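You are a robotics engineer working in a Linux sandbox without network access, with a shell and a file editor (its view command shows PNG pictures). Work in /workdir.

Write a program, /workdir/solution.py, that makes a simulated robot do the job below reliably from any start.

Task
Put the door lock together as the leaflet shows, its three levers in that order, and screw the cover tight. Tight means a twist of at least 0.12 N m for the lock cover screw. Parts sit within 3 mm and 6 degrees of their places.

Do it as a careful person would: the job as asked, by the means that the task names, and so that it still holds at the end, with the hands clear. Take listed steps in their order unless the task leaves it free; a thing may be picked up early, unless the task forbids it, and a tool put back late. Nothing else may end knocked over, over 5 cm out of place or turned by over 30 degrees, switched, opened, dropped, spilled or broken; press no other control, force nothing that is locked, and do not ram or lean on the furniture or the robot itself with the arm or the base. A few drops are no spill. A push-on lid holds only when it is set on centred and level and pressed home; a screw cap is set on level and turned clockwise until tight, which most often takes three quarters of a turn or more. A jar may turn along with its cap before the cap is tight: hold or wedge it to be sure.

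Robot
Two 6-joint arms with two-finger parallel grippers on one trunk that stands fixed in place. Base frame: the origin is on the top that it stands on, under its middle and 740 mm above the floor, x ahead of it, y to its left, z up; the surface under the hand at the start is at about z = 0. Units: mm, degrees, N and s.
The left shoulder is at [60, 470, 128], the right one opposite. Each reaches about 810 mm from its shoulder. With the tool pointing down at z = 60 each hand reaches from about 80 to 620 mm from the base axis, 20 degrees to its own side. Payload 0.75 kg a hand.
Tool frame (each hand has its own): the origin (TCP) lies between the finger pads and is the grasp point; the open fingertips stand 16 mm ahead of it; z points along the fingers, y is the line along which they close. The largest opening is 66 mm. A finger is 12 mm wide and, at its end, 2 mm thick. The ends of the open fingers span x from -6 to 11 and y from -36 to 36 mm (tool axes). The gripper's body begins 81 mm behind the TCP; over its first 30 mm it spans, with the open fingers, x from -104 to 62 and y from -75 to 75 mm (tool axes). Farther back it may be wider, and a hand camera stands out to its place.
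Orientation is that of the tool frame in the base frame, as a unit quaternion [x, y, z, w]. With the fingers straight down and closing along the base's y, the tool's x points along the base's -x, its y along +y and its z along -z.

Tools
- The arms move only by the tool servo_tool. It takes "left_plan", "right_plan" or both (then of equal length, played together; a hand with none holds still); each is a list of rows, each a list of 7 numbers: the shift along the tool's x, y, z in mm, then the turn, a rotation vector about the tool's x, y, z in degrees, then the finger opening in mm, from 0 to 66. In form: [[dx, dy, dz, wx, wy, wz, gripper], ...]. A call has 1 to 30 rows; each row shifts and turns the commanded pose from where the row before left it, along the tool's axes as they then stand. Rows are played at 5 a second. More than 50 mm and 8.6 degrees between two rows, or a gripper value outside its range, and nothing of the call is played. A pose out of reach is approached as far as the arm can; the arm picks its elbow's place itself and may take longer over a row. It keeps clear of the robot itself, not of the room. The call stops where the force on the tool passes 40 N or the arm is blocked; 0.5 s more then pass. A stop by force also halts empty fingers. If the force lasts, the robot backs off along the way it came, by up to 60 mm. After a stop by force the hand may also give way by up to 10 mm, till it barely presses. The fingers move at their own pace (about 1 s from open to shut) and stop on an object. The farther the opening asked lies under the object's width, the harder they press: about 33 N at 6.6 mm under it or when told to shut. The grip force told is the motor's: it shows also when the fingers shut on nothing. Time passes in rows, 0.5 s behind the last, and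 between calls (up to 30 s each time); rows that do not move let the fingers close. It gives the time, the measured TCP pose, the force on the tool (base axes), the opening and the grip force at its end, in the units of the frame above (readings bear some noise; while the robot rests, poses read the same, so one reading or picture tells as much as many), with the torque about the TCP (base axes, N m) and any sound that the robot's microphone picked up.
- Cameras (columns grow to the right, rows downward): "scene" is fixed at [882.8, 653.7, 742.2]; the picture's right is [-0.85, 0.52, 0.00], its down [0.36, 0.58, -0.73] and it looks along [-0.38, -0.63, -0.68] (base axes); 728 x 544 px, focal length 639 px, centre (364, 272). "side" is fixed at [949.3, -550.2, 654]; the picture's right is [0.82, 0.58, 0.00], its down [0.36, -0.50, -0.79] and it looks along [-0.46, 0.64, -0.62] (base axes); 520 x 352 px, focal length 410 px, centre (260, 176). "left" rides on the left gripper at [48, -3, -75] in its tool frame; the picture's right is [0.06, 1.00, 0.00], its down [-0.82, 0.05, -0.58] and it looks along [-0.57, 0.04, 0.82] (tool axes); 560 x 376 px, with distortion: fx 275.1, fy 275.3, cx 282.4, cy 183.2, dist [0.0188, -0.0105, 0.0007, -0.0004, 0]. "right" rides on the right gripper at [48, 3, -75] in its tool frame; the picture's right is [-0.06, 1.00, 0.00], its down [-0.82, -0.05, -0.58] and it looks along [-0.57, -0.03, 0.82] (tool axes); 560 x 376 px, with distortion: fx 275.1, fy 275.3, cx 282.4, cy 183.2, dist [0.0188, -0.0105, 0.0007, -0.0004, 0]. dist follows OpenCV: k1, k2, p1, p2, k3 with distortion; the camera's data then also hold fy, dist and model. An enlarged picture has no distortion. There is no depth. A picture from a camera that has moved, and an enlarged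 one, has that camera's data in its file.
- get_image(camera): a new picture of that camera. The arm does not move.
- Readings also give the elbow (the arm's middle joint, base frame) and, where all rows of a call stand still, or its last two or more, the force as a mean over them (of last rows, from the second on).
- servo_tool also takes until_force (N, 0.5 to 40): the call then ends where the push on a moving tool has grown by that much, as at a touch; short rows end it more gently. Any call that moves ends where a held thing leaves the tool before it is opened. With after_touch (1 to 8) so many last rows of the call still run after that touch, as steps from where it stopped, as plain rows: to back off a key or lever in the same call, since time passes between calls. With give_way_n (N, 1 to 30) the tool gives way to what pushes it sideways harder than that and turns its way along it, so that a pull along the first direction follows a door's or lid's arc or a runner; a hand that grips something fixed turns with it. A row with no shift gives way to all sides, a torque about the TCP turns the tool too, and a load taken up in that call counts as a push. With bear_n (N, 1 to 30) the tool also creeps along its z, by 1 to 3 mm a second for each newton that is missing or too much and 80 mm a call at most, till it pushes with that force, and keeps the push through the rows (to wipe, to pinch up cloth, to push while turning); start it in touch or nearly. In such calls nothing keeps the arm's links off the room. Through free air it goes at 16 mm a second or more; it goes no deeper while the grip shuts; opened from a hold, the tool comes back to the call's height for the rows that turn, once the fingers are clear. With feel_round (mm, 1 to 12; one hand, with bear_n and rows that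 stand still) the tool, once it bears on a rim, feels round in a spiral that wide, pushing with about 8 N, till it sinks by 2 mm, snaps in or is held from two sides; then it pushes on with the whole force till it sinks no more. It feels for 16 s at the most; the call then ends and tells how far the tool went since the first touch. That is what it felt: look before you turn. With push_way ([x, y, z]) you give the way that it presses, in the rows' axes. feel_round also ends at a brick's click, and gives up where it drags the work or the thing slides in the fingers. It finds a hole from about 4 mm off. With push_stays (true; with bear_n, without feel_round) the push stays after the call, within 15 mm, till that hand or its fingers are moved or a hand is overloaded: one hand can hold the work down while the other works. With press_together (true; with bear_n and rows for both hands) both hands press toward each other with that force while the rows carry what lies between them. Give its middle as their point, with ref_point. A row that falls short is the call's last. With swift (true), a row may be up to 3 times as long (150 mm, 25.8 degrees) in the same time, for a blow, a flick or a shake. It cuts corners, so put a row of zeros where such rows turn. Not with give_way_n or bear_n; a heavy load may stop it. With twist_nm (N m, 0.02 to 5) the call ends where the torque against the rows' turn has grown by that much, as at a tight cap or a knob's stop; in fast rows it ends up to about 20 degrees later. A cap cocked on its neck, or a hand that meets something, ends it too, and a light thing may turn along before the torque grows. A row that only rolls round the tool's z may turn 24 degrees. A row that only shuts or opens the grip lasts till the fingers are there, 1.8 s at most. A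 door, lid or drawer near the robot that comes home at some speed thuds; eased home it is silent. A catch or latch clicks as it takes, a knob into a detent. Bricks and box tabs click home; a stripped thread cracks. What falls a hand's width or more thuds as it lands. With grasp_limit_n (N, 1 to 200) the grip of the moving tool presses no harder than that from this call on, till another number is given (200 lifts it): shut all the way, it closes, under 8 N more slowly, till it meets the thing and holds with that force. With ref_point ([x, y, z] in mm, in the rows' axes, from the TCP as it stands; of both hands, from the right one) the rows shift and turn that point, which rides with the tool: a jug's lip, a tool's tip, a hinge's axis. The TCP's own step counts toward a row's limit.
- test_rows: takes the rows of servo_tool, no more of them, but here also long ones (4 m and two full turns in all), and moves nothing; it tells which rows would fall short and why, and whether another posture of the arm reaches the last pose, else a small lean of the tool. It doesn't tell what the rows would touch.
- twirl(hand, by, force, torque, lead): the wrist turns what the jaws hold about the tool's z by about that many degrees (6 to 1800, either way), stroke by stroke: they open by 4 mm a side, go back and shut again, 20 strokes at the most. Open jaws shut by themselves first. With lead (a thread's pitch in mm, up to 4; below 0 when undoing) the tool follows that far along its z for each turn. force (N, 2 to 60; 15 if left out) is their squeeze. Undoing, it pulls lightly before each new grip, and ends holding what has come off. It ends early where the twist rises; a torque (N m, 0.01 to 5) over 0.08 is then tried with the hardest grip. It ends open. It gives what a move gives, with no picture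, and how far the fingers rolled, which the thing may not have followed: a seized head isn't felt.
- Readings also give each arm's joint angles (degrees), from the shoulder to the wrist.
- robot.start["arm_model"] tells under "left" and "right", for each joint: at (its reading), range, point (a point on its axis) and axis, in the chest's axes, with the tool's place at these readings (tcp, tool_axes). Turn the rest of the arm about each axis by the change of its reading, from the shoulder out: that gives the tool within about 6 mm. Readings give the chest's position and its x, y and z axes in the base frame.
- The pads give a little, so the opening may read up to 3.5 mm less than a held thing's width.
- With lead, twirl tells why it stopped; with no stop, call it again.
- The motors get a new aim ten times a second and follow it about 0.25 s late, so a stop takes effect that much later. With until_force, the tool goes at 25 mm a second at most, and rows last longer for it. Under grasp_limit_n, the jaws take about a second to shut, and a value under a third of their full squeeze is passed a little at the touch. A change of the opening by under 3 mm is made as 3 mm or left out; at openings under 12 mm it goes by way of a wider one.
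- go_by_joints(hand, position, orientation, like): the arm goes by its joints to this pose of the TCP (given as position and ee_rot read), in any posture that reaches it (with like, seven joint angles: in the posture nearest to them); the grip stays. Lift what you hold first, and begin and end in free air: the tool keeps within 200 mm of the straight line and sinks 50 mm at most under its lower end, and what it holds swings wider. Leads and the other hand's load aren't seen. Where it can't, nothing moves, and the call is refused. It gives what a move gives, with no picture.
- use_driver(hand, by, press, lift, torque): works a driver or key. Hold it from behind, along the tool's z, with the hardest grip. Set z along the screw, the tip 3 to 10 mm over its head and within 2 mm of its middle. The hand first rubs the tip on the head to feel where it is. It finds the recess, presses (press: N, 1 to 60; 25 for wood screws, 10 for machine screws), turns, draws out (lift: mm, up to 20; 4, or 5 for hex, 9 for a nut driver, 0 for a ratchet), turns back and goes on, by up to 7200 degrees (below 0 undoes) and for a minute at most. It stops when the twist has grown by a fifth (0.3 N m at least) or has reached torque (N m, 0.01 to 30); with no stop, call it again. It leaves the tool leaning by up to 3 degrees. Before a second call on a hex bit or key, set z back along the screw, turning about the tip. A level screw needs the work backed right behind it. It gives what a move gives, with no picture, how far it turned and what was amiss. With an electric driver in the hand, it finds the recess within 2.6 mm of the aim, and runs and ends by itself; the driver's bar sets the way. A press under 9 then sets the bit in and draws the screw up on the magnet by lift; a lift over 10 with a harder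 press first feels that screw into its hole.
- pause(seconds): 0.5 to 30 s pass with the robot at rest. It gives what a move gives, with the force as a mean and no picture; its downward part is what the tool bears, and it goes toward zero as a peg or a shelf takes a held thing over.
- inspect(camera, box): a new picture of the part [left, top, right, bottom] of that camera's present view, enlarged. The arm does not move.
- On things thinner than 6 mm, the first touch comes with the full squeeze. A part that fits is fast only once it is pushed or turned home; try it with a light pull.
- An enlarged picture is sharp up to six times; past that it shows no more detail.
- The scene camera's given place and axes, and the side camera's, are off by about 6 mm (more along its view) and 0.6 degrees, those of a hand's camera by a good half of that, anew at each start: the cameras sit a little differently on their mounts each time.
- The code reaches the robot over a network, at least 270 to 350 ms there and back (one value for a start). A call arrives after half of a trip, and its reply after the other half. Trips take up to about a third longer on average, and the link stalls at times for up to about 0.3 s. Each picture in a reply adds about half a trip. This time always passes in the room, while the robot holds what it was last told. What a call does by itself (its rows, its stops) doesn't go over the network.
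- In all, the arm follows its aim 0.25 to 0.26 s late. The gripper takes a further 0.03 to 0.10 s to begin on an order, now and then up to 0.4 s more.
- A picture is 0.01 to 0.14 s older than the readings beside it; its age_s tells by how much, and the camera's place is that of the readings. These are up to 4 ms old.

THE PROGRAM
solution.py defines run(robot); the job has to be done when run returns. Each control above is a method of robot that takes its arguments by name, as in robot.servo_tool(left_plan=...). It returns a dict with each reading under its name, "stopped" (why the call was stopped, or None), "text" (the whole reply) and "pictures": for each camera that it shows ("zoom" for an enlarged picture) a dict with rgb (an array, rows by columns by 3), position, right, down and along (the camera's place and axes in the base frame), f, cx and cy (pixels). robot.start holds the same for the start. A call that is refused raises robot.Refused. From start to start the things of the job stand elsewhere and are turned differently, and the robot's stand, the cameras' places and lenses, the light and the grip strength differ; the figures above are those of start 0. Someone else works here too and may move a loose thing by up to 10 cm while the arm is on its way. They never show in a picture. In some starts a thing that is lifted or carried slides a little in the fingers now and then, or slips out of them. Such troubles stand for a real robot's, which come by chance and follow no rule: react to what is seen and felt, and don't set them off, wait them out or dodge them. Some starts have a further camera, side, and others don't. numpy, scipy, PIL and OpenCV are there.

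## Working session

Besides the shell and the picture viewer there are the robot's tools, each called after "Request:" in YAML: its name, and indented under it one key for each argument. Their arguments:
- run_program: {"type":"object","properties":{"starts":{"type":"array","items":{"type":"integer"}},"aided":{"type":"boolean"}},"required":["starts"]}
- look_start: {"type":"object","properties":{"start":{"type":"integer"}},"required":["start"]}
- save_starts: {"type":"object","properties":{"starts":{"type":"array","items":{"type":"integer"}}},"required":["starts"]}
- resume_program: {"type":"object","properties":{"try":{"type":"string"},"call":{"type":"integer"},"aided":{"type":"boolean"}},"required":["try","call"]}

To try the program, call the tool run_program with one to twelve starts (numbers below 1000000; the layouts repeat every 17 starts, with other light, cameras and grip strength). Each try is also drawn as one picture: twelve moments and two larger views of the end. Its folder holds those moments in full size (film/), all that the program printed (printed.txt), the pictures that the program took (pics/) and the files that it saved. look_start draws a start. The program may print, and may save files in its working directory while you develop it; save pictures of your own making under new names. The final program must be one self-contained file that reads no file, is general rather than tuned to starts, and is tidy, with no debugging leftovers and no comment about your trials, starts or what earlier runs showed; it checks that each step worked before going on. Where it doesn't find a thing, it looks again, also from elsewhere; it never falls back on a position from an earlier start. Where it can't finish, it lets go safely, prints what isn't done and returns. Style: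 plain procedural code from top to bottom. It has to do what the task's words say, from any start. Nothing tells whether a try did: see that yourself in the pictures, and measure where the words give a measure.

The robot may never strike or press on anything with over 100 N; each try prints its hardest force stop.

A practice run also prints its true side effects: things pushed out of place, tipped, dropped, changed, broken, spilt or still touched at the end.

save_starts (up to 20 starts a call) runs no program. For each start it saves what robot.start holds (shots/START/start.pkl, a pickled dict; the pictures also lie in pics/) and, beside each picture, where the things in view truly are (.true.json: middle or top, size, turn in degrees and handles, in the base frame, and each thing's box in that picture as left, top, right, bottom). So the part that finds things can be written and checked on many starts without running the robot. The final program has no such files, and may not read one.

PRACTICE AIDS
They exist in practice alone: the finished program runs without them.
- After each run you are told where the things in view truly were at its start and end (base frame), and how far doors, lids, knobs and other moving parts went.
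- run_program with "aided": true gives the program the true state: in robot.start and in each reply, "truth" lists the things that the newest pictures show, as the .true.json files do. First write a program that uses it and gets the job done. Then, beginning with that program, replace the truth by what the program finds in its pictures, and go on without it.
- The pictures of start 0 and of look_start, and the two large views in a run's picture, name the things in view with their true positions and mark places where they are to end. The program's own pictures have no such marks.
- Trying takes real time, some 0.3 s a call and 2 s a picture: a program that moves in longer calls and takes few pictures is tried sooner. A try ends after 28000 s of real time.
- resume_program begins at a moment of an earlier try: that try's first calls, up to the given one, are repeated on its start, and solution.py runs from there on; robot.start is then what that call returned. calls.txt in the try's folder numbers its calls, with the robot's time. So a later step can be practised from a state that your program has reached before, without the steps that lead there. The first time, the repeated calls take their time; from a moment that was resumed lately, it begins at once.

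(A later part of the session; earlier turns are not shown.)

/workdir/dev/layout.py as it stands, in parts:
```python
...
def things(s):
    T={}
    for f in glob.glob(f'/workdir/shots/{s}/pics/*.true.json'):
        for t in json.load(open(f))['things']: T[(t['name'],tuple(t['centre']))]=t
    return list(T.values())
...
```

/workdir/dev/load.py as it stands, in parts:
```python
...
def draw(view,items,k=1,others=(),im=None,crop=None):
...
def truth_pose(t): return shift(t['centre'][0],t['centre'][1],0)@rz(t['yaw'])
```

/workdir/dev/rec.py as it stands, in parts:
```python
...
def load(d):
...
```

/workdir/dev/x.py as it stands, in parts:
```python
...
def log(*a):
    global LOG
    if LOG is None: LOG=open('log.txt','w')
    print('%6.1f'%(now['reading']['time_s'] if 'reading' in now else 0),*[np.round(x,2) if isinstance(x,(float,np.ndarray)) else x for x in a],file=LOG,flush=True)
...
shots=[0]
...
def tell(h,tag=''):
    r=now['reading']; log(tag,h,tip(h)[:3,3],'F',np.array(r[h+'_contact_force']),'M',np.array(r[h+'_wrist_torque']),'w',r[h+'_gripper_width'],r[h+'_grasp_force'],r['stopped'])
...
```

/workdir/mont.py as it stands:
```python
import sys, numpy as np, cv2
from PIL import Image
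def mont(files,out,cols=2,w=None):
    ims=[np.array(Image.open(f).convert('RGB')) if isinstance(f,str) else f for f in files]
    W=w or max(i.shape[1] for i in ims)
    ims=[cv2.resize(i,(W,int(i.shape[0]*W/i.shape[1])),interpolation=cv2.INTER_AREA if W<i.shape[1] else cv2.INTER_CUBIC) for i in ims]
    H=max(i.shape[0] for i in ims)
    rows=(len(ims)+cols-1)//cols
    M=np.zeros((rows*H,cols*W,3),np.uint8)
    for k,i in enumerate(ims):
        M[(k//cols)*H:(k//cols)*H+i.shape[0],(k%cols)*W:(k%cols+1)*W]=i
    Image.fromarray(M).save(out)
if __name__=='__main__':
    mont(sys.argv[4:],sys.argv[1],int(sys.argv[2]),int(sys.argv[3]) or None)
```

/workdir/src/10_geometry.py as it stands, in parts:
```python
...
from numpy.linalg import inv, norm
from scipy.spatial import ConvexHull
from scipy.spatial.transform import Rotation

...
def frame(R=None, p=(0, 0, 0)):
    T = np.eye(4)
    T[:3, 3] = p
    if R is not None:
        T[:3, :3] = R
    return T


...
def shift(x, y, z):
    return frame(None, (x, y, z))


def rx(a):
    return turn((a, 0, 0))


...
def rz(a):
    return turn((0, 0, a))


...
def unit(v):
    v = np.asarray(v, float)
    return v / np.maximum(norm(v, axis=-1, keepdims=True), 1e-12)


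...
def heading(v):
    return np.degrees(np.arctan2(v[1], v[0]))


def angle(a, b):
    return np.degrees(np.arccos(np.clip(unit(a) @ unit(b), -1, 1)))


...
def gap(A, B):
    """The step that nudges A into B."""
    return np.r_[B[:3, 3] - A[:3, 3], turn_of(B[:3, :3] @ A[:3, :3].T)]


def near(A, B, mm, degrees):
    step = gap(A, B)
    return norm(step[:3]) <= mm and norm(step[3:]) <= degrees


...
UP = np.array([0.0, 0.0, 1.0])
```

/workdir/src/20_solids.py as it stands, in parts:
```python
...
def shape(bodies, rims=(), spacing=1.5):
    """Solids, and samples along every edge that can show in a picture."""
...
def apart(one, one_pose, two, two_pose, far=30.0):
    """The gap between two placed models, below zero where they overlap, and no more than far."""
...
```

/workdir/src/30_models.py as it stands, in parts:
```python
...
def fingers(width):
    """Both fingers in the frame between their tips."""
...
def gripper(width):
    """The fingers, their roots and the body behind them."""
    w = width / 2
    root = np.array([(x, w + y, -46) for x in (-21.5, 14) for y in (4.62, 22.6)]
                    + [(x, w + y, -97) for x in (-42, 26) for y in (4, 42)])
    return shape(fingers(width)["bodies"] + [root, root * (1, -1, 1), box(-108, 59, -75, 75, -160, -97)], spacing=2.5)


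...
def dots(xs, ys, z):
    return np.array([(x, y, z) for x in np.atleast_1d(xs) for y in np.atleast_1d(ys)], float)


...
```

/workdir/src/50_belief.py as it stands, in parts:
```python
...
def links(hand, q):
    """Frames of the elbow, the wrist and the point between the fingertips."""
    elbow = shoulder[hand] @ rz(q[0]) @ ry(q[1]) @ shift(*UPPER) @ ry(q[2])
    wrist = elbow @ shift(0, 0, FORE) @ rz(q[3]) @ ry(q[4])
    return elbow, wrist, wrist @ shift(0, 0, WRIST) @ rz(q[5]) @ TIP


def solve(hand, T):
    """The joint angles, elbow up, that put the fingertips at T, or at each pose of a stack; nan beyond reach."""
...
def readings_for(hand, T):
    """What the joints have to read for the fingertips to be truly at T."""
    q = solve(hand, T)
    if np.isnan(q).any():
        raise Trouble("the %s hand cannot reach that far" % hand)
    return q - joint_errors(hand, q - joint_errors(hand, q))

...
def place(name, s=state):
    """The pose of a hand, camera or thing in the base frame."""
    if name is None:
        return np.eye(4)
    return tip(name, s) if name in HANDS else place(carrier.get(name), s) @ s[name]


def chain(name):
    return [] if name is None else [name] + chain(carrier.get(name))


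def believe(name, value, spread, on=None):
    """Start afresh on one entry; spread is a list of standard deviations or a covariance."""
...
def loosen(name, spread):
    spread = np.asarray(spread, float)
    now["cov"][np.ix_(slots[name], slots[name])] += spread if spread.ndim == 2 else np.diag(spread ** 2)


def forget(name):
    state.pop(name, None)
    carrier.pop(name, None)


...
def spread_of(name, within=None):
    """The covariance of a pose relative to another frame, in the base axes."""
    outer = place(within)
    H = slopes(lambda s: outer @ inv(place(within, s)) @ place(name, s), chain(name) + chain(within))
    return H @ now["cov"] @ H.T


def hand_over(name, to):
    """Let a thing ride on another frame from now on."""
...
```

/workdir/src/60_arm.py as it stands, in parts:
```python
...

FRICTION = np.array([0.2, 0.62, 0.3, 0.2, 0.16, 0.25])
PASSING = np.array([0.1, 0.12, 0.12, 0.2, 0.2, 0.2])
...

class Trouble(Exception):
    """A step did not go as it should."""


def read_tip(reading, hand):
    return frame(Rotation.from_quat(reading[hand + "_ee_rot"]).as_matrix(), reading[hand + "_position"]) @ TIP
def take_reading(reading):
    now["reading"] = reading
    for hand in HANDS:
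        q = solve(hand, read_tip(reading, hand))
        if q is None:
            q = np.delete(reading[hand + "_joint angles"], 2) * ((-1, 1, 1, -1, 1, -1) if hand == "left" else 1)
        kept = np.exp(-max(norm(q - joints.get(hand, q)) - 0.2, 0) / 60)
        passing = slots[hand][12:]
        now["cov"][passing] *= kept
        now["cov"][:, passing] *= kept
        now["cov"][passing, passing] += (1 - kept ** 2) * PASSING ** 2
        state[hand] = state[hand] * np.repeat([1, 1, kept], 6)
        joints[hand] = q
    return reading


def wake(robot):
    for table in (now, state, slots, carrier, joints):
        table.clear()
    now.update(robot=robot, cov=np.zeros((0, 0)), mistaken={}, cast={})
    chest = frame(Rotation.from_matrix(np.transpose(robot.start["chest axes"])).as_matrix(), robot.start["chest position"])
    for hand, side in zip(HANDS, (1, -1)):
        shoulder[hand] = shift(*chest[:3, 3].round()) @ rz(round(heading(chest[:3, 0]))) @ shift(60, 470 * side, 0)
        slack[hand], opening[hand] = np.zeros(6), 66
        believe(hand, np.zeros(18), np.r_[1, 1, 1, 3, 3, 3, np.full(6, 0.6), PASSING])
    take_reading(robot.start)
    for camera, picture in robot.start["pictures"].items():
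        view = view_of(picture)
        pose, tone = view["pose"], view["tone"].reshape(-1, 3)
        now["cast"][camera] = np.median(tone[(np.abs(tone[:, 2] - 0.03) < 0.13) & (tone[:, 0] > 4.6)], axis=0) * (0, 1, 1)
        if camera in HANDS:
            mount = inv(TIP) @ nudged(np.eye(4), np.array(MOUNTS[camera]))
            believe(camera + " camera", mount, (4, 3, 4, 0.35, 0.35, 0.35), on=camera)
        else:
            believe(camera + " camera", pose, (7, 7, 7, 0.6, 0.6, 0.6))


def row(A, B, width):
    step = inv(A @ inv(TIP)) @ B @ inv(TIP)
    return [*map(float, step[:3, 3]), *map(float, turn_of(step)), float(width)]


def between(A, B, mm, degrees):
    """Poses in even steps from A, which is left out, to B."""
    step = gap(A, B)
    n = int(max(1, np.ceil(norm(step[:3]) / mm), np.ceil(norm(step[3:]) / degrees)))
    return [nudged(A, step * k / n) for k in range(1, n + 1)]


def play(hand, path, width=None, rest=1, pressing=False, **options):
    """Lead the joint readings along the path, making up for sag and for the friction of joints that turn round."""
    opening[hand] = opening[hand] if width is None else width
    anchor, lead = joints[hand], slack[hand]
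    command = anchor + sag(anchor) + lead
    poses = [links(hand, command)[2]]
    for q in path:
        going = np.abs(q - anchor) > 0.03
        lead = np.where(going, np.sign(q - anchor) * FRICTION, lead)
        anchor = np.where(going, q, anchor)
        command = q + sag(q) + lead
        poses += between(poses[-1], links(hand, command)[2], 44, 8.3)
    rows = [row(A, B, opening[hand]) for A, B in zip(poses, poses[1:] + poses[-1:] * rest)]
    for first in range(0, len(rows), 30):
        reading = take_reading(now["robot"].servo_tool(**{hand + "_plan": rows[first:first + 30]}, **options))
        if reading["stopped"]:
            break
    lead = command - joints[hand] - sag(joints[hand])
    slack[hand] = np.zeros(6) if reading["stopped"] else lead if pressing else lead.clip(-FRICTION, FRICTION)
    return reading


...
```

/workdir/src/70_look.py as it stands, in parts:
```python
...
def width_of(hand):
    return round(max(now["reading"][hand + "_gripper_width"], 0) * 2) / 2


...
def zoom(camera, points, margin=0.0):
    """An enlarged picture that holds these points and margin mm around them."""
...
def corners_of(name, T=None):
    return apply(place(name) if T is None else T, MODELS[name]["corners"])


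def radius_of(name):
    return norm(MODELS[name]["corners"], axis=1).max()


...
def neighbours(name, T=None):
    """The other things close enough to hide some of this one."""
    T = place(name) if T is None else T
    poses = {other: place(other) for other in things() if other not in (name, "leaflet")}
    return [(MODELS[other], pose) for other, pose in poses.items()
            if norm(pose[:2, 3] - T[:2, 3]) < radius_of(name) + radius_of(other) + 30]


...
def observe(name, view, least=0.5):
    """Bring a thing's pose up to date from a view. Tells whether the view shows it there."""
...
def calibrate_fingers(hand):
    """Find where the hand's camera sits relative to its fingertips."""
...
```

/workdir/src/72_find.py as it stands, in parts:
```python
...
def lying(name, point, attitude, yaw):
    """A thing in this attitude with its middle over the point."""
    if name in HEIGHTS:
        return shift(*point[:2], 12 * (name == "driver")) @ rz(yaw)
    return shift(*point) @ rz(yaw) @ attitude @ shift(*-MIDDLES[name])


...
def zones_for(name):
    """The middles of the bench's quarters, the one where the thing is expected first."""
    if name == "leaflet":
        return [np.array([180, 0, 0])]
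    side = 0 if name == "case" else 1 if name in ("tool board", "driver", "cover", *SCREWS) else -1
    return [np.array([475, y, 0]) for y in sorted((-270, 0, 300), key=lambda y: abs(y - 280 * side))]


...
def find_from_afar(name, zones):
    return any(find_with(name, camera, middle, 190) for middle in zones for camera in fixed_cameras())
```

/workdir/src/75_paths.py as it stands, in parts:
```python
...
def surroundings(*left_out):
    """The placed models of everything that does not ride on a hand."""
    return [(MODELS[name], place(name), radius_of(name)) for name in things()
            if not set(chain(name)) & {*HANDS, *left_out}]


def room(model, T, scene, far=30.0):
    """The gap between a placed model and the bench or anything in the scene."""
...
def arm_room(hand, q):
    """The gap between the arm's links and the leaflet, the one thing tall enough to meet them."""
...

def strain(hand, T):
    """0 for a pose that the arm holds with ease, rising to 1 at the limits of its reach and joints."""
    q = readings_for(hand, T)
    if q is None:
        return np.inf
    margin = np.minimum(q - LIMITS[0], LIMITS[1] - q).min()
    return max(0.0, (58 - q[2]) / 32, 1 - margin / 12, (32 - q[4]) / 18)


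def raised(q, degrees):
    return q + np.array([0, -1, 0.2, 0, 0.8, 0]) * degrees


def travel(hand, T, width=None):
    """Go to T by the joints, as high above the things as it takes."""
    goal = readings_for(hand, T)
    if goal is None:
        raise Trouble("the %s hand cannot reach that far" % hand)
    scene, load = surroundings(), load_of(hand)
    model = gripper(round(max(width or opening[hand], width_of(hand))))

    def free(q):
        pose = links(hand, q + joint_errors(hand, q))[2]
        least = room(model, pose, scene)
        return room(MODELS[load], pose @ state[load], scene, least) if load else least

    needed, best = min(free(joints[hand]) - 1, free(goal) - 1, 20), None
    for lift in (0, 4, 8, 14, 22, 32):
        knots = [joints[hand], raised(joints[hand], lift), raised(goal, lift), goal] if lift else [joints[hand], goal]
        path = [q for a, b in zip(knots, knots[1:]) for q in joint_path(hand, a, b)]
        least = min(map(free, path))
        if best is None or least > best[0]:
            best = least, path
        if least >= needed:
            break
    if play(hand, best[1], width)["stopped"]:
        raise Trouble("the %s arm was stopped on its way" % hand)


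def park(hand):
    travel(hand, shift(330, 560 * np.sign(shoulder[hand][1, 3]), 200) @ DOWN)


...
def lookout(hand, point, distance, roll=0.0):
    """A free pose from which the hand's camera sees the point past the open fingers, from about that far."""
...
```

```bash
cd /workdir; python - <<'E'
p='src/60_arm.py'; s=open(p).read()
s=s.replace('''FRICTION = np.array([0.2, 0.62, 0.3, 0.2, 0.16, 0.25])''','''FRICTION = np.array([0.17, 0.75, 0.5, 0.16, 0.22, 0.32])
SCATTER = np.array([0.07, 0.15, 0.25, 0.17, 0.17, 0.25])''')
s=s.replace('''class Trouble(Exception):
    """A step did not go as it should."""


''','')
s=s.replace('''        if q is None:
            q = np.delete''','''        if np.isnan(q).any():
            q = np.delete''')
s=s.replace('''        slack[hand], opening[hand] = np.zeros(6), 66
''','''        opening[hand], bias[hand] = 66, np.zeros(6)
''')
s=s.replace('''    take_reading(robot.start)
''','''    take_reading(robot.start)
    for hand in HANDS:
        lose_track(hand)
''')
a=s.index('def play('); 
s=s[:a]+'''def lose_track(hand):
    """After a call that chose its own way, the joints are taken to rest in the middle of their dead bands."""
    command[hand], doubt[hand] = joints[hand] + sag(joints[hand]) + bias[hand], np.ones(6)


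def send(hand, aims, rest=1, **options):
    """Play the rows that take the joints' aims through these values."""
    poses = [links(hand, command[hand])[2]]
    for aim in aims:
        poses += between(poses[-1], links(hand, aim)[2], 44, 8.3)
    rows = [row(A, B, opening[hand]) for A, B in zip(poses, poses[1:] + poses[-1:] * rest)]
    for first in range(0, len(rows), 30):
        reading = take_reading(now["robot"].servo_tool(**{hand + "_plan": rows[first:first + 30]}, **options))
        if reading["stopped"]:
            lose_track(hand)
            return reading
    command[hand] = aims[-1] if len(aims) else command[hand]
    return reading


def lead_of(hand):
    """How far each joint's aim lies ahead of the joint, gravity apart."""
    return command[hand] - joints[hand] - sag(joints[hand]) - bias[hand]


def play(hand, path, width=None, rest=1, free=True, **options):
    """Lead the joint readings along the path, making up for sag and for the friction of joints that turn round."""
    opening[hand] = opening[hand] if width is None else width
    start = anchor = joints[hand]
    lead, aims = lead_of(hand).clip(-FRICTION, FRICTION), []
    for q in path:
        going = np.abs(q - anchor) > 0.03
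        lead = np.where(going, np.sign(q - anchor) * FRICTION, lead)
        anchor = np.where(going, q, anchor)
        aims.append(q + sag(q) + bias[hand] + lead)
    reading = send(hand, aims, rest, **options)
    if free and aims and not reading["stopped"]:
        doubt[hand] = doubt[hand] + (0.3 * SCATTER) ** 2 + (0.01 * norm(anchor - start)) ** 2
        gain = np.where(anchor != start, doubt[hand] / (doubt[hand] + SCATTER ** 2), 0)
        bias[hand], doubt[hand] = bias[hand] + gain * (lead_of(hand) - lead), doubt[hand] * (1 - gain)
    return reading


def glide(hand, T, mm=25, **options):
    """Go straight to T, this many mm a row."""
    return play(hand, [readings_for(hand, pose) for pose in between(tip(hand), T, mm, max(mm / 4, 3))], **options)


def joint_path(hand, start, end):
    for n in itertools.count(max(1, int(np.abs(end - start).max() / 8))):
        path = np.linspace(start, end, n + 1)
        poses = [links(hand, q)[2] for q in path]
        if all(near(A, B, 34, 7.6) for A, B in zip(poses, poses[1:])):
            return list(path[1:])


def settle(hand, T, across, height, degrees=1.0, tries=8):
    """The joints stick and slip: go for T again until the fingertips are there within these bounds."""
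    for left in range(tries, -1, -1):
        miss = gap(tip(hand), T)
        ease = 1 if left > tries / 2 else 1.5
        if norm(miss[:2]) < across * ease and abs(miss[2]) < height * ease and norm(miss[3:]) < degrees * ease:
            return True
        if left:
            glide(hand, T, 10)
    return False


def set_fingers(hand, width, rest=2, **options):
    reading = play(hand, [], width, rest, **options)
    return reading[hand + "_gripper_width"]
'''
open(p,'w').write(s)
p='src/75_paths.py'; s=open(p).read()
a=s.index('def strain('); b=s.index('def raised(')
s=s[:a]+'''def strain(hand, T):
    """0 for a pose that the arm holds with ease, rising to 1 at the limits of its reach and joints."""
    q = solve(hand, T) - state[hand][:6]
    margin = np.minimum(q - LIMITS[0], LIMITS[1] - q).min(-1)
    return np.nan_to_num(np.max([0 * margin, (58 - q[..., 2]) / 32, 1 - margin / 12, (32 - q[..., 4]) / 18], axis=0), nan=9)


'''+s[b:]
s=s.replace('''    if goal is None:
        raise Trouble("the %s hand cannot reach that far" % hand)
''','')
open(p,'w').write(s)
E
cat > src/80_grips.py <<'E'
# ---------------------------------------------------------------- ways to hold a thing, and its seat in the case


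def pinches(points, spins, width, depths, leans=range(-50, 51, 10), cost=0.0):
    """Rows of (pose of the fingertips on the thing, its width there, cost); a deep grip is better than a shallow one."""
    return [(shift(*point) @ spin @ ry(lean) @ rz(flip) @ DOWN @ shift(0, 0, depth), width, cost + (max(depths) - depth) / 6)
            for point, spin, lean, flip, depth in itertools.product(points, spins, leans, (0, 180), depths)]


def around(axis, step=15):
    return [axis(a) for a in range(0, 360, step)]


ROUND = range(-180, 180, 10)
GRIPS = {
    "latch": pinches(dots((-12, -4, 6), 0, 4.6), around(rx, 180), 8.1, (-0.5, 1, 2.5), ROUND)
    + pinches(dots((-12, -4, 6), 0, 4.6), [rx(90), rx(-90)], 9.3, (0.5, 2)),
    "follower": pinches([(0, 0, 12)], around(rz), 16.1, (0, 2, 4))
    + pinches([(0, 0, 7.8)], [rz(90)], 32, (1.5, 3), ROUND, 1.0) + pinches([(0, 0, 3)], [rx(180)], 14.1, (1.5,), cost=0.5),
    "spring": pinches([(0, 0, 0)], around(rx, 10), 9.8, (1, 2.2)),
    "dead bolt": pinches(dots((-36, -33), 0, 9), [rx(0)], 21.8, (0, 1.5)) + pinches([(-52, 0, 7)], [rx(0)], 21.8, (0, 3), cost=0.8)
    + pinches([(-38, 0, 6.2)], around(rx, 180), 21.8, (0, 3), ROUND, 0.6) + pinches([(-38, 0, 6.2)], [rx(90), rx(-90)], 12.5, (0, 4)),
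    **dict.fromkeys(LEVERS, pinches(dots((-10, -2), 0, 1.5), around(rx, 180), 20.2, (0, 1, 2.5), ROUND)
                    + pinches([(5, 0, 1.5)], [rx(90), rx(-90)], 3, (0, 3))),
    "cover": pinches([(2, 2, 9)], around(rz), 22.2, (0, 2, 4)),
    **dict.fromkeys(SCREWS, pinches([(0, 0, 11.8)], around(rz, 10), 9, (0.5, 1.5), range(0, 121, 8))),
    "driver": pinches([(0, 0, 72)], around(rz, 180), 32.2, (8,), [0]) + pinches([(0, 0, 72)], [rz(90), rz(-90)], 34.4, (8,), [0]),
    "case": pinches([(x, y, 40) for x, y in SCREW_HOLES], around(rz), 11.4, (2, 5))}
GRIPS = {name: tuple(map(np.array, zip(*rows))) for name, rows in GRIPS.items()}

SEATS = {"latch": shift(-32, 27, FLOOR), "follower": shift(2, 2, FLOOR) @ rz(46), "spring": shift(37.2, 27.1, FLOOR + 4.9),
         "dead bolt": shift(-26, -26, FLOOR), **{name: shift(-5, -26, FLOOR + 3 + 3 * k) for k, name in enumerate(LEVERS)},
         "cover": shift(0, 0, WALL + 0.2), **{name: shift(x, y, 42.8) for name, (x, y) in zip(SCREWS, SCREW_HOLES)}}
ALIKE = {"follower": around(rz, 180), "spring": [a @ b for a in around(rz, 180) for b in around(rx, 10)],
         **dict.fromkeys(SCREWS, around(rz, 10))}
# How high above its seat a part may be let go, and by how much it may be rolled on its way in.
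DROPS = {"spring": (2.5, 3.5, 4.5), "dead bolt": (0, 1.5, 3, 4.5), **dict(zip(LEVERS, ((5, 6.5, 8), (2, 3.5, 5), (0, 1, 2.5))))}
ROLLS = {"latch": (0, -4, 4), "dead bolt": (0, -4, 4), **dict.fromkeys(LEVERS, (0, -5, 5))}


def effort(hand, T):
    """The cost of holding the hand at T, or at each pose of a stack: for reach, for leaning, and for leaning sideways."""
    hard, lean = strain(hand, T), np.degrees(np.arccos((-T[..., 2, 2]).clip(-1, 1)))
    side = np.degrees(np.arcsin(np.abs(T[..., 2, 1]).clip(0, 1)))
    return np.where((hard < 0.85) & (lean < 58), 4 * hard ** 2 + (lean / 40) ** 3 + np.minimum((side / 7) ** 2, side / 12), np.inf)


def seatings(name):
    """The poses, in the case's frame, in which a part may be brought to its seat."""
    return np.array([SEATS[name] @ rx(roll) @ alike for roll in ROLLS.get(name, [0]) for alike in ALIKE.get(name, [np.eye(4)])])


def filled_case(name, T):
    """The case at T with the parts that go in before this one."""
    before = list(SEATS)[:list(SEATS).index(name)]
    return [(MODELS["case"], T, radius_of("case"))] + [(MODELS[part], T @ SEATS[part], radius_of(part)) for part in before]


def drop_for(name, seating, grip, width):
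    """How high above its seat a part in this grip is best let go, and the cost of the fingers' want of room there."""
    scene, choices = filled_case(name, np.eye(4)), []
    for drop in DROPS.get(name, [0]):
        free = room(gripper(round(width + 1.5)), shift(0, 0, drop) @ seating @ grip, scene, 2.5)
        choices.append((tightness(free) + drop / 8, drop))
        if free >= 2.5:
            break
    return min(choices)


def tightness(free):
    return np.inf if free < 0.1 else (2.5 - min(free, 2.5)) ** 2 / 4


@functools.cache
def seatable(name):
    """Rows of (grip, pose of the fingertips in the case's frame, cost) that bring a part to its seat."""
    poses, widths, _ = GRIPS[name]
    known, out = {}, []
    for seating in seatings(name):
        tips = seating @ poses
        for k in np.flatnonzero((tips[:, 2, 2] < -0.55) & (np.abs(tips[:, 2, 1]) < 0.088)):
            key = tuple(tips[k].round(1).flat)
            if key not in known:
                cost, drop = drop_for(name, seating, poses[k], widths[k]) if fits_between(name, k) else (np.inf, 0)
                known[key] = shift(0, 0, drop) @ tips[k], cost
            if known[key][1] < np.inf:
                out.append((k, *known[key]))
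    return tuple(map(np.array, zip(*out)))


@functools.cache
def fits_between(name, k):
    """Whether the fingers touch the thing only where they are meant to."""
    poses, widths, _ = GRIPS[name]
    return name == "spring" or apart(fingers(widths[k] + 1), poses[k], MODELS[name], np.eye(4), 1) > 0
E
cat > dev/t_plan.py <<'E'
from load import *
import time,pickle
class R: pass
def fake(s):
    r=R(); r.start=pickle.load(open(f'/workdir/shots/{s}/start.pkl','rb')); wake(r)
if __name__=='__main__':
  fake(0)
  for name in SEATS:
    t=time.process_time(); k,tips,cost=seatable(name)
    lean=np.degrees(np.arctan2(tips[:,0,2],-tips[:,2,2])).round()
    print(name,len(GRIPS[name][0]),len(k),'cpu %.1f'%(time.process_time()-t))
    if name not in ('follower','cover',*SCREWS):
        print('   ',{int(l):(round(float((cost+GRIPS[name][2][k])[lean==l].min()),1)) for l in np.unique(lean) if abs(l)%10==0})
E
cd dev; python t_plan.py
```

```text
latch 1560 642 cpu 0.6
    {-40: 0.9, -30: 0.5, -20: 0.3, -10: 0.2, 0: 0.0, 10: 0.2, 20: 0.3, 30: 0.5, 40: 0.9}
follower 1750 1500 cpu 0.7
spring 1584 1728 cpu 0.2
    {-30: 1.7, -20: 1.2, -10: 0.8, 0: 0.7, 10: 0.8, 20: 1.2, 30: 1.7}
dead bolt 508 225 cpu 2.7
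    {-50: 1.4, -40: 0.9, -30: 0.6, -20: 0.3, -10: 0.2, 0: 0.0, 10: 0.2, 20: 0.6, 30: 1.0, 40: 1.7, 50: 1.4}
brass lever 952 552 cpu 2.1
    {-50: 2.3, -40: 1.7, -30: 1.3, -20: 1.1, -10: 1.1, 0: 0.9, 10: 1.0, 20: 1.0, 30: 1.3, 40: 1.6, 50: 2.3}
blued lever 952 552 cpu 2.3
    {-50: 2.0, -40: 1.3, -30: 1.0, -20: 0.9, -10: 0.7, 0: 0.5, 10: 0.7, 20: 0.9, 30: 0.9, 40: 1.2, 50: 2.0}
copper lever 952 566 cpu 2.5
    {-50: 1.6, -40: 1.2, -30: 0.9, -20: 0.8, -10: 0.6, 0: 0.5, 10: 0.6, 20: 0.8, 30: 0.9, 40: 1.2, 50: 1.6}
cover 1584 1584 cpu 1.6
first screw 2304 39672 cpu 2.3
second screw 2304 40464 cpu 2.4
```

```bash
cd /workdir; python - <<'E'
p='src/10_geometry.py'; s=open(p).read()
s=s.replace('from scipy.spatial import ConvexHull\n','from scipy import ndimage\nfrom scipy.spatial import ConvexHull, distance\n')
open(p,'w').write(s)
p='src/80_grips.py'; s=open(p).read()
a=s.index('def effort('); b=s.index('def seatings(')
s=s[:a]+'''def slant(T):
    """The cost of a hand that leans, above all sideways."""
    lean, side = np.degrees(np.arccos((-T[..., 2, 2]).clip(-1, 1))), np.degrees(np.arcsin(np.abs(T[..., 2, 1]).clip(0, 1)))
    return np.where(lean < 58, (lean / 40) ** 3 + np.minimum((side / 7) ** 2, side / 12), np.inf)


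def effort(hand, T):
    """The cost of holding the hand at T, or at each pose of a stack."""
    hard = strain(hand, T)
    return np.where(hard < 0.85, 4 * hard ** 2, np.inf) + slant(T)


'''+s[b:]
s=s.replace('''    poses, widths, _ = GRIPS[name]
    known, out = {}, []
''','''    poses, widths, _ = GRIPS[name]
    known, out = {}, []
    if name == "driver":
        return np.zeros(1, int), None, np.zeros(1)
''') if 0 else s
open(p,'w').write(s)
E
cat > src/86_case.py <<'E'
# ---------------------------------------------------------------- bringing the case within a hand's reach


def span_costs(hand, cells, tips, costs):
    """For each (x, y, yaw) of the case, the least cost of having the hand at any of these poses in the case's frame."""
    wrists = (tips @ inv(TIP) @ shift(0, 0, -WRIST))[:, :3, 3]
    order = np.argsort(costs)
    order = order[np.unique((wrists[order] / 18).round(), axis=0, return_index=True)[1]]
    toward = (complex(*shoulder[hand][:2, 3]) - cells[:, 0] - 1j * cells[:, 1]) * np.exp(-1j * np.radians(cells[:, 2]))
    spans = distance.cdist(np.column_stack([toward.real, toward.imag, np.full(len(cells), shoulder[hand][2, 3])]), wrists[order])
    return (costs[order] + np.interp(spans, (550, 570, 583, 592, 598, 700), (0, 0.3, 1, 2.2, 8, 60))).min(1)


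def work_costs(hand, names, cells):
    """For each (x, y, yaw) of the case, the cost of fitting these parts with this hand."""
    total = np.zeros(len(cells))
    for name in names:
        k, tips, costs = seatable(name)
        poses, _, extra = GRIPS[name]
        picks = np.minimum(effort(hand, place(name) @ poses), 3) if name in state else 0 * extra
        total += span_costs(hand, cells, tips, costs + extra[k] + picks[k] + slant(tips))
        if name in SCREWS:
            total += 2 * span_costs(hand, cells, (SEATS[name] @ shift(0, 0, 14) @ GRIPS["driver"][0])[:1], np.zeros(1))
    return total


def bench_room(cells):
    """For each (x, y, yaw) of the case, its gap to the other things on the bench."""
    free = np.ones((700, 500), np.uint8)
    for name in things():
        if not set(chain(name)) & {"case", *HANDS}:
            cv2.fillConvexPoly(free, cv2.convexHull((corners_of(name)[:, :2] / 2 + (0, 350)).round().astype(np.int32)), 0)
    gaps = 2 * cv2.distanceTransform(free, cv2.DIST_L2, 5)
    ends = np.array([95 + 70j, -95 + 70j, -95 - 70j, 95 - 70j])
    outline = np.linspace(ends, np.roll(ends, 1), 14, endpoint=False).ravel()
    points = (cells[:, :1] + 1j * cells[:, 1:2] + outline * np.exp(1j * np.radians(cells[:, 2:]))) / 2 + 350j
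    return gaps[points.imag.round().astype(int).clip(0, 699), points.real.round().astype(int).clip(0, 499)].min(1)


def case_route(hand, names):
    """Poses that take the case, clear of the other things, to where the hand can fit these parts best."""
    T = place("case")
    steps = np.arange(-18, 19)
    grid = np.stack(np.meshgrid(T[0, 3] + 10 * steps, T[1, 3] + 12 * steps, heading(T[:3, 0]) + 6 * steps, indexing="ij"), -1)
    here = (18, 18, 18)
    gaps = bench_room(grid.reshape(-1, 3)).reshape(grid.shape[:3])
    allowed = (gaps >= min(4, gaps[here])) & (grid[..., 0] <= max(T[0, 3], 520))
    toll = np.where(allowed, 0.01 * (12 - gaps).clip(0), np.inf)
    moves = np.stack(np.meshgrid(*[(-1, 0, 1)] * 3, indexing="ij"), -1)
    fares = norm(moves * (0.04, 0.05, 0.12), axis=-1)
    costs = np.full(gaps.shape, np.inf)
    costs[here] = 0
    for _ in range(36):
        costs = np.minimum(costs, ndimage.grey_erosion(costs, structure=-fares, mode="nearest") + toll)
    reached = np.isfinite(costs)
    totals = costs + 0.8 * (costs > 0)
    totals[reached] += work_costs(hand, names, grid[reached]) + 0.03 * (12 - gaps[reached]).clip(0)
    route = [np.unravel_index(totals.argmin(), totals.shape)]
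    while route[-1] != here:
        nearby = [tuple(cell) for cell in (route[-1] + moves.reshape(-1, 3)).clip(0, 36)]
        route.append(min((costs[cell] + fare, cell) for cell, fare in zip(nearby, fares.flat) if cell != route[-1])[1])
    now["plan"] = totals.min(), totals[here]
    return [shift(*grid[cell][:2], 0) @ rz(grid[cell][2]) for cell in route[-2::-1]]
E
cat > dev/t_plan.py <<'E'
from load import *
import time,pickle,json
from layout import things as true_things
NAMES={'rim lock case':'case','latch bolt':'latch','latch spring':'spring','spindle follower':'follower','dead bolt':'dead bolt','brass lock lever':'brass lever','blued lock lever':'blued lever','copper lock lever':'copper lever','lock cover':'cover','lock leaflet':'leaflet','short screwdriver':'driver','lock cover board':'tool board','lock parts board':'parts board','lock cover screw':'screw'}
class R: pass
def fake(s):
    r=R(); r.start=pickle.load(open(f'/workdir/shots/{s}/start.pkl','rb')); wake(r)
    for t in true_things(s):
        n=NAMES.get(t['name'])
        if n is None: continue
        if n=='screw': n=SCREWS[SCREWS[0] in state]
        T=truth_pose(t) if n in FURNITURE else shift(*t['centre'][:2],12)@rz(t['yaw']) if n=='driver' else lying(n,np.array(t['centre'],float),rx(78) if n in SCREWS else np.eye(4),t['yaw'])
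        believe(n,T,np.ones(6))
def best(hand,name):
    k,tips,cost=seatable(name); P=place('case')@tips; pick=effort(hand,place(name)@GRIPS[name][0])
    c=cost+GRIPS[name][2][k]+effort(hand,P)+np.minimum(pick,3)[k]; i=c.argmin()
    return '%d%s/%d'%(round(angle(P[i,:3,2],-UP)),'R' if pick[k[i]]>3 else '',solve(hand,P[i])[2]) if c[i]<99 else 'X'
if __name__=='__main__':
  for s in range(17):
    fake(s); out=[]; t0=time.process_time()
    for hand,names in (('right',list(SEATS)[:7]),('left',list(SEATS)[7:])):
        T=place('case'); route=case_route(hand,names)
        if route: state['case']=route[-1]
        g=gap(T,place('case'))
        out.append('%5.1f>%4.1f (%4d %4d %4d) '%(now['plan'][1],now['plan'][0],g[0],g[1],g[5])+' '.join(best(hand,n) for n in names))
        if hand=='left': out.append(str([int(solve(hand,place('case')@SEATS[n]@shift(0,0,14)@GRIPS['driver'][0][0])[2]) if strain(hand,place('case')@SEATS[n]@shift(0,0,14)@GRIPS['driver'][0][0])<9 else 'X' for n in SCREWS]))
        for n in names: forget(n)
    print('%2d'%s,'%4d'%heading(T[:3,0]),' | '.join(out))
  print(time.process_time()-t0)
E
cd dev; python t_plan.py
```

```text
 0 -175  19.4> 6.6 (-100  -60  -24) 0/58 0/59 0/77 11/49 10/58 10/58 10/56 |  96.1> 5.8 (   0  120    0) 0/72 40/72 40/58 | [54, 77]
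 1   94   6.8> 4.6 ( -60  -24    0) 0/82 0/64 0/58 4/76 0/62 0/62 0/60 | 120.2>35.1 (  20   84   90) 10/58 40/63 24/60 | ['X', 58]
 2    1  62.7> 6.8 ( -70  -72   12) 0/58 0/57 20/58 4/73 0/70 0/70 0/70 | 142.7> 6.0 ( -10  156   -6) 10/80 40/115 40/94 | [81, 54]
 3  -11 226.6> 6.2 (-110  -96   18) 0/59 0/59 10/51 20/63 0/74 0/74 0/72 | 180.0> 6.5 ( -20  156   12) 10/69 40/115 40/96 | [76, 50]
 4   -7  46.7> 4.7 (-110  -72    5) 0/70 0/68 0/53 4/83 0/81 0/81 0/80 | 199.0> 9.6 ( -30  120   89) 10/78 0R/56 40/106 | [44, 68]
 5   91  76.6> 8.3 ( -70  -84  -96) 0/74 10/58 10/58 4/68 10/62 10/62 10/64 |   8.3> 5.1 (  10   60    0) 0/78 48/94 40/111 | [61, 82]
 6   84  41.6> 8.2 (-120  -24 -107) 0/68 10/52 10/50 4/63 10/59 10/59 10/59 |  53.1> 5.6 ( -10   72    5) 0/72 40/88 40/107 | [50, 73]
 7 -176  41.0> 6.9 (-150  -48  -11) 0/60 0/59 10/65 20/58 10/57 10/57 10/56 |  71.4> 7.3 (   0   96   -6) 0/69 0R/60 40/59 | [49, 75]
 8    9 134.2> 9.6 ( -50 -108   12) 10/60 10/58 20/45 20/86 0/55 0/55 20/77 | 162.6> 7.4 ( -20  180    0) 0/84 0R/90 24/90 | [82, 59]
 9  174  21.8> 4.6 ( -50  -96    0) 0/71 10/58 0/86 4/55 0/59 0/59 0/60 | 167.3> 7.0 (  10  156    0) 10/59 40/64 40/61 | [45, 75]
10    2 252.9> 5.8 (-110  -84   41) 0/61 0/59 10/49 4/75 0/71 0/71 0/69 | 175.2> 6.9 ( -20  132   84) 0/75 40/94 40/111 | [55, 75]
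11  -85  18.5> 7.6 ( -50 -144   -6) 0/66 0/82 20/97 10/61 0/84 0/84 0/83 | 212.6> 8.0 (  20  204  -90) 0/73 24/69 40/59 | [55, 78]
12    3  24.1> 5.3 ( -30 -108    0) 0/70 10/78 10/60 10/94 0/79 0/79 10/86 | 200.0> 8.4 ( -30  132   83) 20/93 40/89 24/98 | [50, 73]
13  -80 105.2> 5.2 (-130 -120    0) 0/58 20/69 0/73 4/63 0/76 0/76 0/78 | 208.0> 6.8 ( -40  192  -12) 0/81 40/63 56/114 | [81, 61]Traceback (most recent call last):
  File "/workdir/dev/t_plan.py", line 25, in <module>
    out.append('%5.1f>%4.1f (%4d %4d %4d) '%(now['plan'][1],now['plan'][0],g[0],g[1],g[5])+' '.join(best(hand,n) for n in names))
                                                                                           ~~~~~~~~^^^^^^^^^^^^^^^^^^^^^^^^^^^^^
  File "/workdir/dev/t_plan.py", line 25, in <genexpr>
    out.append('%5.1f>%4.1f (%4d %4d %4d) '%(now['plan'][1],now['plan'][0],g[0],g[1],g[5])+' '.join(best(hand,n) for n in names))
                                                                                                    ~~~~^^^^^^^^
  File "/workdir/dev/t_plan.py", line 15, in best
    k,tips,cost=seatable(name); P=place('case')@tips; pick=effort(hand,place(name)@GRIPS[name][0])
                                                                       ~~~~~^^^^^^
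  File "/workdir/src/50_belief.py", line 71, in place
    return tip(name, s) if name in HANDS else place(carrier.get(name), s) @ s[name]
                                                                            ~^^^^^^
KeyError: 'second screw'
```

```bash
cd /workdir; cat > src/82_pick.py <<'E'
# ---------------------------------------------------------------- picking up and putting down


def backed(T, mm):
    """T moved up by mm, square to the line along which the fingers close."""
    return shift(*unit(UP - T[2, 1] * T[:3, 1]) * mm) @ T


def grip_room(name, T, k, scene):
    """The cost of the fingers' want of room in taking grip k on a thing at T, and the opening to come with."""
    pose, width, choices = T @ GRIPS[name][0][k], GRIPS[name][1][k], []
    free = room(gripper(round(width)), pose, scene, 2.5) if fits_between(name, k) else 0
    for spare, cost in ((15, 0), (9, 0.4), (5, 1.5)) if free > 0.1 else ():
        model, least = gripper(round(width + spare)), free
        for mm in (0, 6, 15, 35):
            least = room(model, backed(pose, mm), scene + [(MODELS[name], T, radius_of(name))], least)
        choices.append((tightness(least) + cost, round(width + spare)))
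        if least >= free - 0.2:
            break
    return min(choices, default=(np.inf, 66))


def best_grip(hand, name, T, later, tries=120):
    """The cost, number and opening of the best grip on a thing at T; later is what each grip costs afterwards."""
    poses, _, extra = GRIPS[name]
    costs, scene, best = extra + later + effort(hand, T @ poses), surroundings(name), (np.inf, 0, 66)
    costs[(T @ poses @ [[5, -5], [0, 0], [0, 0], [1, 1]])[:, 2].min(1) < corners_of(name, T)[:, 2].min() - 3] += 0.01
    for k in np.argsort(costs)[:tries]:
        if costs[k] >= best[0]:
            break
        cost, width = grip_room(name, T, k, scene)
        if costs[k] + cost < best[0] and arm_room(hand, readings_for(hand, T @ poses[k])) > 0:
            best = costs[k] + cost, k, width
    return best


def seat_costs(hand, name):
    """What it costs to bring a part to its seat, for each grip."""
    k, tips, costs = seatable(name)
    out = np.full(len(GRIPS[name][0]), np.inf)
    np.minimum.at(out, k, costs + effort(hand, place("case") @ tips))
    return out


def look_at(hand, name, least=0.5):
    doubt = 2.5 * np.sqrt(np.trace(spread_of(name, hand + " camera")[:3, :3]))
    return observe(name, zoom(hand, corners_of(name), min(4 + doubt, 50)), least)


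def reach_for(hand, name, k, width):
    """Bring the open fingers to grip k, looking at the thing on the way down."""
    def pose():
        return place(name) @ GRIPS[name][0][k]
    travel(hand, backed(pose(), 45), 66)
    if not look_at(hand, name):
        raise Trouble("the %s is not where it was" % name)
    glide(hand, backed(pose(), 16), 15, width=width)
    settle(hand, backed(pose(), 14), 2.5, 4, 2)
    if not look_at(hand, name, 0.45):
        raise Trouble("the %s is not where it was" % name)
    glide(hand, backed(pose(), 2), 6)
    settle(hand, pose(), 1.2, 0.7, 1.2, 12)


def grasp(hand, name, k):
    """Shut the fingers on the thing."""
    width = set_fingers(hand, 0, 3)
    if not -4.5 < width - GRIPS[name][1][k] < 2.5:
        raise Trouble("the fingers did not get hold of the %s" % name)


def pick(hand, name, k, width):
    reach_for(hand, name, k, width)
    grasp(hand, name, k)
    hand_over(name, hand)
    loosen(name, (0.8, 1.2, 0.8, 2, 2, 3))
    glide(hand, shift(0, 0, 35) @ tip(hand), 12)
    check_load(hand, name)


def check_load(hand, name):
    """See how the thing now lies in the fingers."""
    for spread in ((0.3, 0.1, 0.3, 0.3, 1, 0.3), (4, 1, 4, 3, 10, 3)):
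        loosen(name, spread)
        if width_of(hand) > 1 and look_at(hand, name):
            return
    raise Trouble("the %s is not in the fingers as it should be" % name)
E
cat >> dev/x.py <<'E'
def wrapped(fn,before=None,after=None):
    f=getattr(_l,fn)
    def g(*a,**k):
        if before: before(*a,**k)
        try: r=f(*a,**k)
        except Trouble as e: log('!!',fn,e); raise
        if after: after(r,*a,**k)
        return r
    setattr(_l,fn,g); globals()[fn]=g
TILES=[]
def keep(view,names,tag='',size=(400,270)):
    im=draw(view,[(MODELS[n],place(n)) for n in names if n in state],1) if 0 else view['rgb'].copy()
    for i,n in enumerate(names):
        if n in state: im=draw(view,[(MODELS[n],place(n))],1,neighbours(n),im)
    shots[0]+=1; cv2.putText(im,'%d %s'%(shots[0],tag),(4,18),0,.65,(255,255,0),2); Image.fromarray(im).save('v%03d.jpg'%shots[0],quality=85); return shots[0]
def _obs(r,name,view,least=.5):
    n=keep(view,[name],name+(' ok' if r else ' NO')); log('  observe #%d'%n,name,r,'' if r else 'share %.2f len %d'%tuple(now['last'][:2]))
wrapped('match',after=lambda r,*a,**k: now.__setitem__('last',r))
wrapped('observe',after=_obs)
_calls=[0]
wrapped('send',after=lambda r,*a,**k: (_calls.__setitem__(0,_calls[0]+1), r['stopped'] and log('   STOPPED',r['stopped'])))
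wrapped('settle',before=lambda *a,**k: now.__setitem__('c0',_calls[0]),after=lambda r,hand,T,*a,**k: log('  settle',r,'calls',_calls[0]-now['c0'],gap(tip(hand),T)))
wrapped('grasp',after=lambda r,hand,*a: tell(hand,'  grasp'))
wrapped('best_grip',after=lambda r,hand,name,T,*a,**k: log('best_grip',name,r,'lean %.0f'%angle((T@GRIPS[name][0][r[1]])[:3,2],-UP),GRIPS[name][0][r[1]][:3,3]))
E
cat > solution.py <<'E'
import sys; sys.path.insert(0,'/workdir/dev')
from x import *
def run(robot):
    robot=rec.Rec(robot); wake(robot)
    for h in HANDS: park(h); calibrate_fingers(h)
    for name in ['leaflet','case','parts board','tool board','driver','cover',*LEVERS[::-1],'dead bolt','latch','follower','spring']:
        log('FOUND',name,find_from_afar(name,zones_for(name)[:1]))
    h='right'
    for n in ('case','parts board'):
        travel(h,lookout(h,place(n)[:3,3]+(0,0,20),230)); look_at(h,n,.5)
    for name in list(SEATS)[:7]:
        if name not in state: continue
        try:
            log('====',name)
            c,k,w=best_grip(h,name,place(name),0)
            if name in ('latch','blued lever','follower'):
                lean=np.degrees(np.arccos(-(place(name)@GRIPS[name][0])[:,2,2].clip(-1,1)))
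                c,k,w=best_grip(h,name,place(name),np.abs(lean-30)/5)
            T0=place(name)
            pick(h,name,k,w)
            log('in hand',gap(inv(GRIPS[name][0][k]),state[name]))
            glide(h,shift(0,0,2)@T0@inv(state[name]),10); settle(h,shift(0,0,.5)@T0@inv(state[name]),1,1)
            look_at(h,name)
            hand_over(name,None); loosen(name,(1,1,1,2,2,2)); set_fingers(h,w,3); glide(h,backed(tip(h),40),12); look_at(h,name)
        except Trouble as e:
            log('TROUBLE',e); set_fingers(h,40,3); glide(h,backed(tip(h),40),12)
            if name in state: hand_over(name,None)
    park(h)
E
```

```text
(no output)
```

Request:
run_program:
  starts: [0,2]
  aided: true

```text
start 0: the program ran to its end; ended at 257 s after 207 calls; force stops 0; side effects: none; picture: runs/012_start0/film.png
truly, at the start (base frame, mm): rim lock case middle [482.0, 22.0, 25.0], turned -151.0 degrees; latch bolt middle [326.0, -237.0, 14.0], turned 140.0 degrees; latch spring middle [382.0, -165.0, 14.0], turned 77.0 degrees; spindle follower middle [405.0, -319.0, 17.0], turned -101.0 degrees; dead bolt middle [430.0, -220.0, 25.0], turned 90.0 degrees; brass lock lever middle [530.0, -272.0, 19.0], turned 90.0 degrees; blued lock lever middle [485.0, -272.0, 19.0], turned 90.0 degrees; copper lock lever middle [575.0, -272.0, 19.0], turned 90.0 degrees; lock cover middle [500.0, 390.0, 19.0], turned -101.0 degrees; lock cover screw middle [483.0, 269.0, 13.0], turned 119.0 degrees; lock cover screw middle [458.0, 172.0, 4.0], turned 117.0 degrees; lock leaflet middle [179.0, 97.0, 133.0], turned 91.0 degrees; short screwdriver middle [380.0, 346.0, 57.0], turned -78.0 degrees; lock cover board middle [461.0, 299.0, 23.0],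 turned 97.0 degrees; lock parts board middle [470.0, -220.0, 9.0], turned 90.0 degrees
truly, at the end (base frame, mm): rim lock case middle [482.0, 22.0, 25.0], turned -151.0 degrees; latch bolt middle [335.0, -230.0, 15.0], turned 138.0 degrees; latch spring middle [389.0, -161.0, 14.0], turned 76.0 degrees; spindle follower middle [410.0, -309.0, 17.0], turned -105.0 degrees; dead bolt middle [435.0, -219.0, 25.0], turned 90.0 degrees; brass lock lever middle [535.0, -268.0, 19.0], turned 90.0 degrees; blued lock lever middle [490.0, -269.0, 19.0], turned 90.0 degrees; copper lock lever middle [580.0, -268.0, 19.0], turned 90.0 degrees; lock cover middle [500.0, 390.0, 19.0], turned -101.0 degrees; lock cover screw middle [483.0, 269.0, 13.0], turned 119.0 degrees; lock cover screw middle [458.0, 172.0, 4.0], turned 117.0 degrees; short screwdriver middle [380.0, 346.0, 57.0], turned -78.0 degrees; laser level middle [230.0, 870.0, 95.0], turned -90.0 degrees; lock cover board middle [461.0, 299.0, 23.0], turned 97.0 degrees; lock parts board middle [474.0, -220.0, 9.0], turned 90.0 degrees

start 2: the program ran to its end; ended at 231 s after 190 calls; force stops 0; side effects: none; picture: runs/012_start2/film.png
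truly, at the start (base frame, mm): rim lock case middle [457.0, 37.0, 25.0], turned -11.0 degrees; latch bolt middle [331.0, -230.0, 11.0], turned 78.0 degrees; latch spring middle [608.0, -120.0, 14.0], turned 80.0 degrees; spindle follower middle [387.0, -158.0, 17.0], turned 27.0 degrees; dead bolt middle [440.0, -289.0, 22.0], turned 90.0 degrees; brass lock lever middle [535.0, -276.0, 19.0], turned 90.0 degrees; blued lock lever middle [490.0, -276.0, 19.0], turned 90.0 degrees; copper lock lever middle [580.0, -276.0, 19.0], turned 90.0 degrees; lock cover middle [595.0, 267.0, 18.0], turned -125.0 degrees; lock cover screw middle [457.0, 316.0, 13.0], turned 150.0 degrees; lock cover screw middle [397.0, 199.0, 7.0], turned -89.0 degrees; lock leaflet middle [177.0, 69.0, 133.0], turned 85.0 degrees; lock parts board middle [474.0, -224.0, 9.0], turned 90.0 degrees; short screwdriver middle [393.0, 370.0, 57.0], turned -88.0 degrees; lock cover board middle [465.0, 310.0, 23.0], turned 87.0 degrees
truly, at the end (base frame, mm): rim lock case middle [457.0, 37.0, 25.0], turned -11.0 degrees; latch bolt middle [332.0, -232.0, 11.0], turned 78.0 degrees; latch spring middle [609.0, -120.0, 14.0], turned 80.0 degrees; spindle follower middle [388.0, -158.0, 17.0], turned 26.0 degrees; dead bolt middle [441.0, -289.0, 22.0], turned 90.0 degrees; brass lock lever middle [536.0, -276.0, 19.0], turned 90.0 degrees; blued lock lever middle [488.0, -278.0, 19.0], turned 90.0 degrees; copper lock lever middle [579.0, -277.0, 19.0], turned 90.0 degrees; lock cover middle [595.0, 267.0, 18.0], turned -125.0 degrees; lock cover screw middle [457.0, 316.0, 13.0], turned 150.0 degrees; lock cover screw middle [397.0, 199.0, 7.0], turned -89.0 degrees; short screwdriver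 middle [393.0, 370.0, 57.0], turned -88.0 degrees; lock cover board middle [465.0, 310.0, 23.0], turned 87.0 degrees; lock parts board middle [475.0, -224.0, 9.0], turned 90.0 degrees
```

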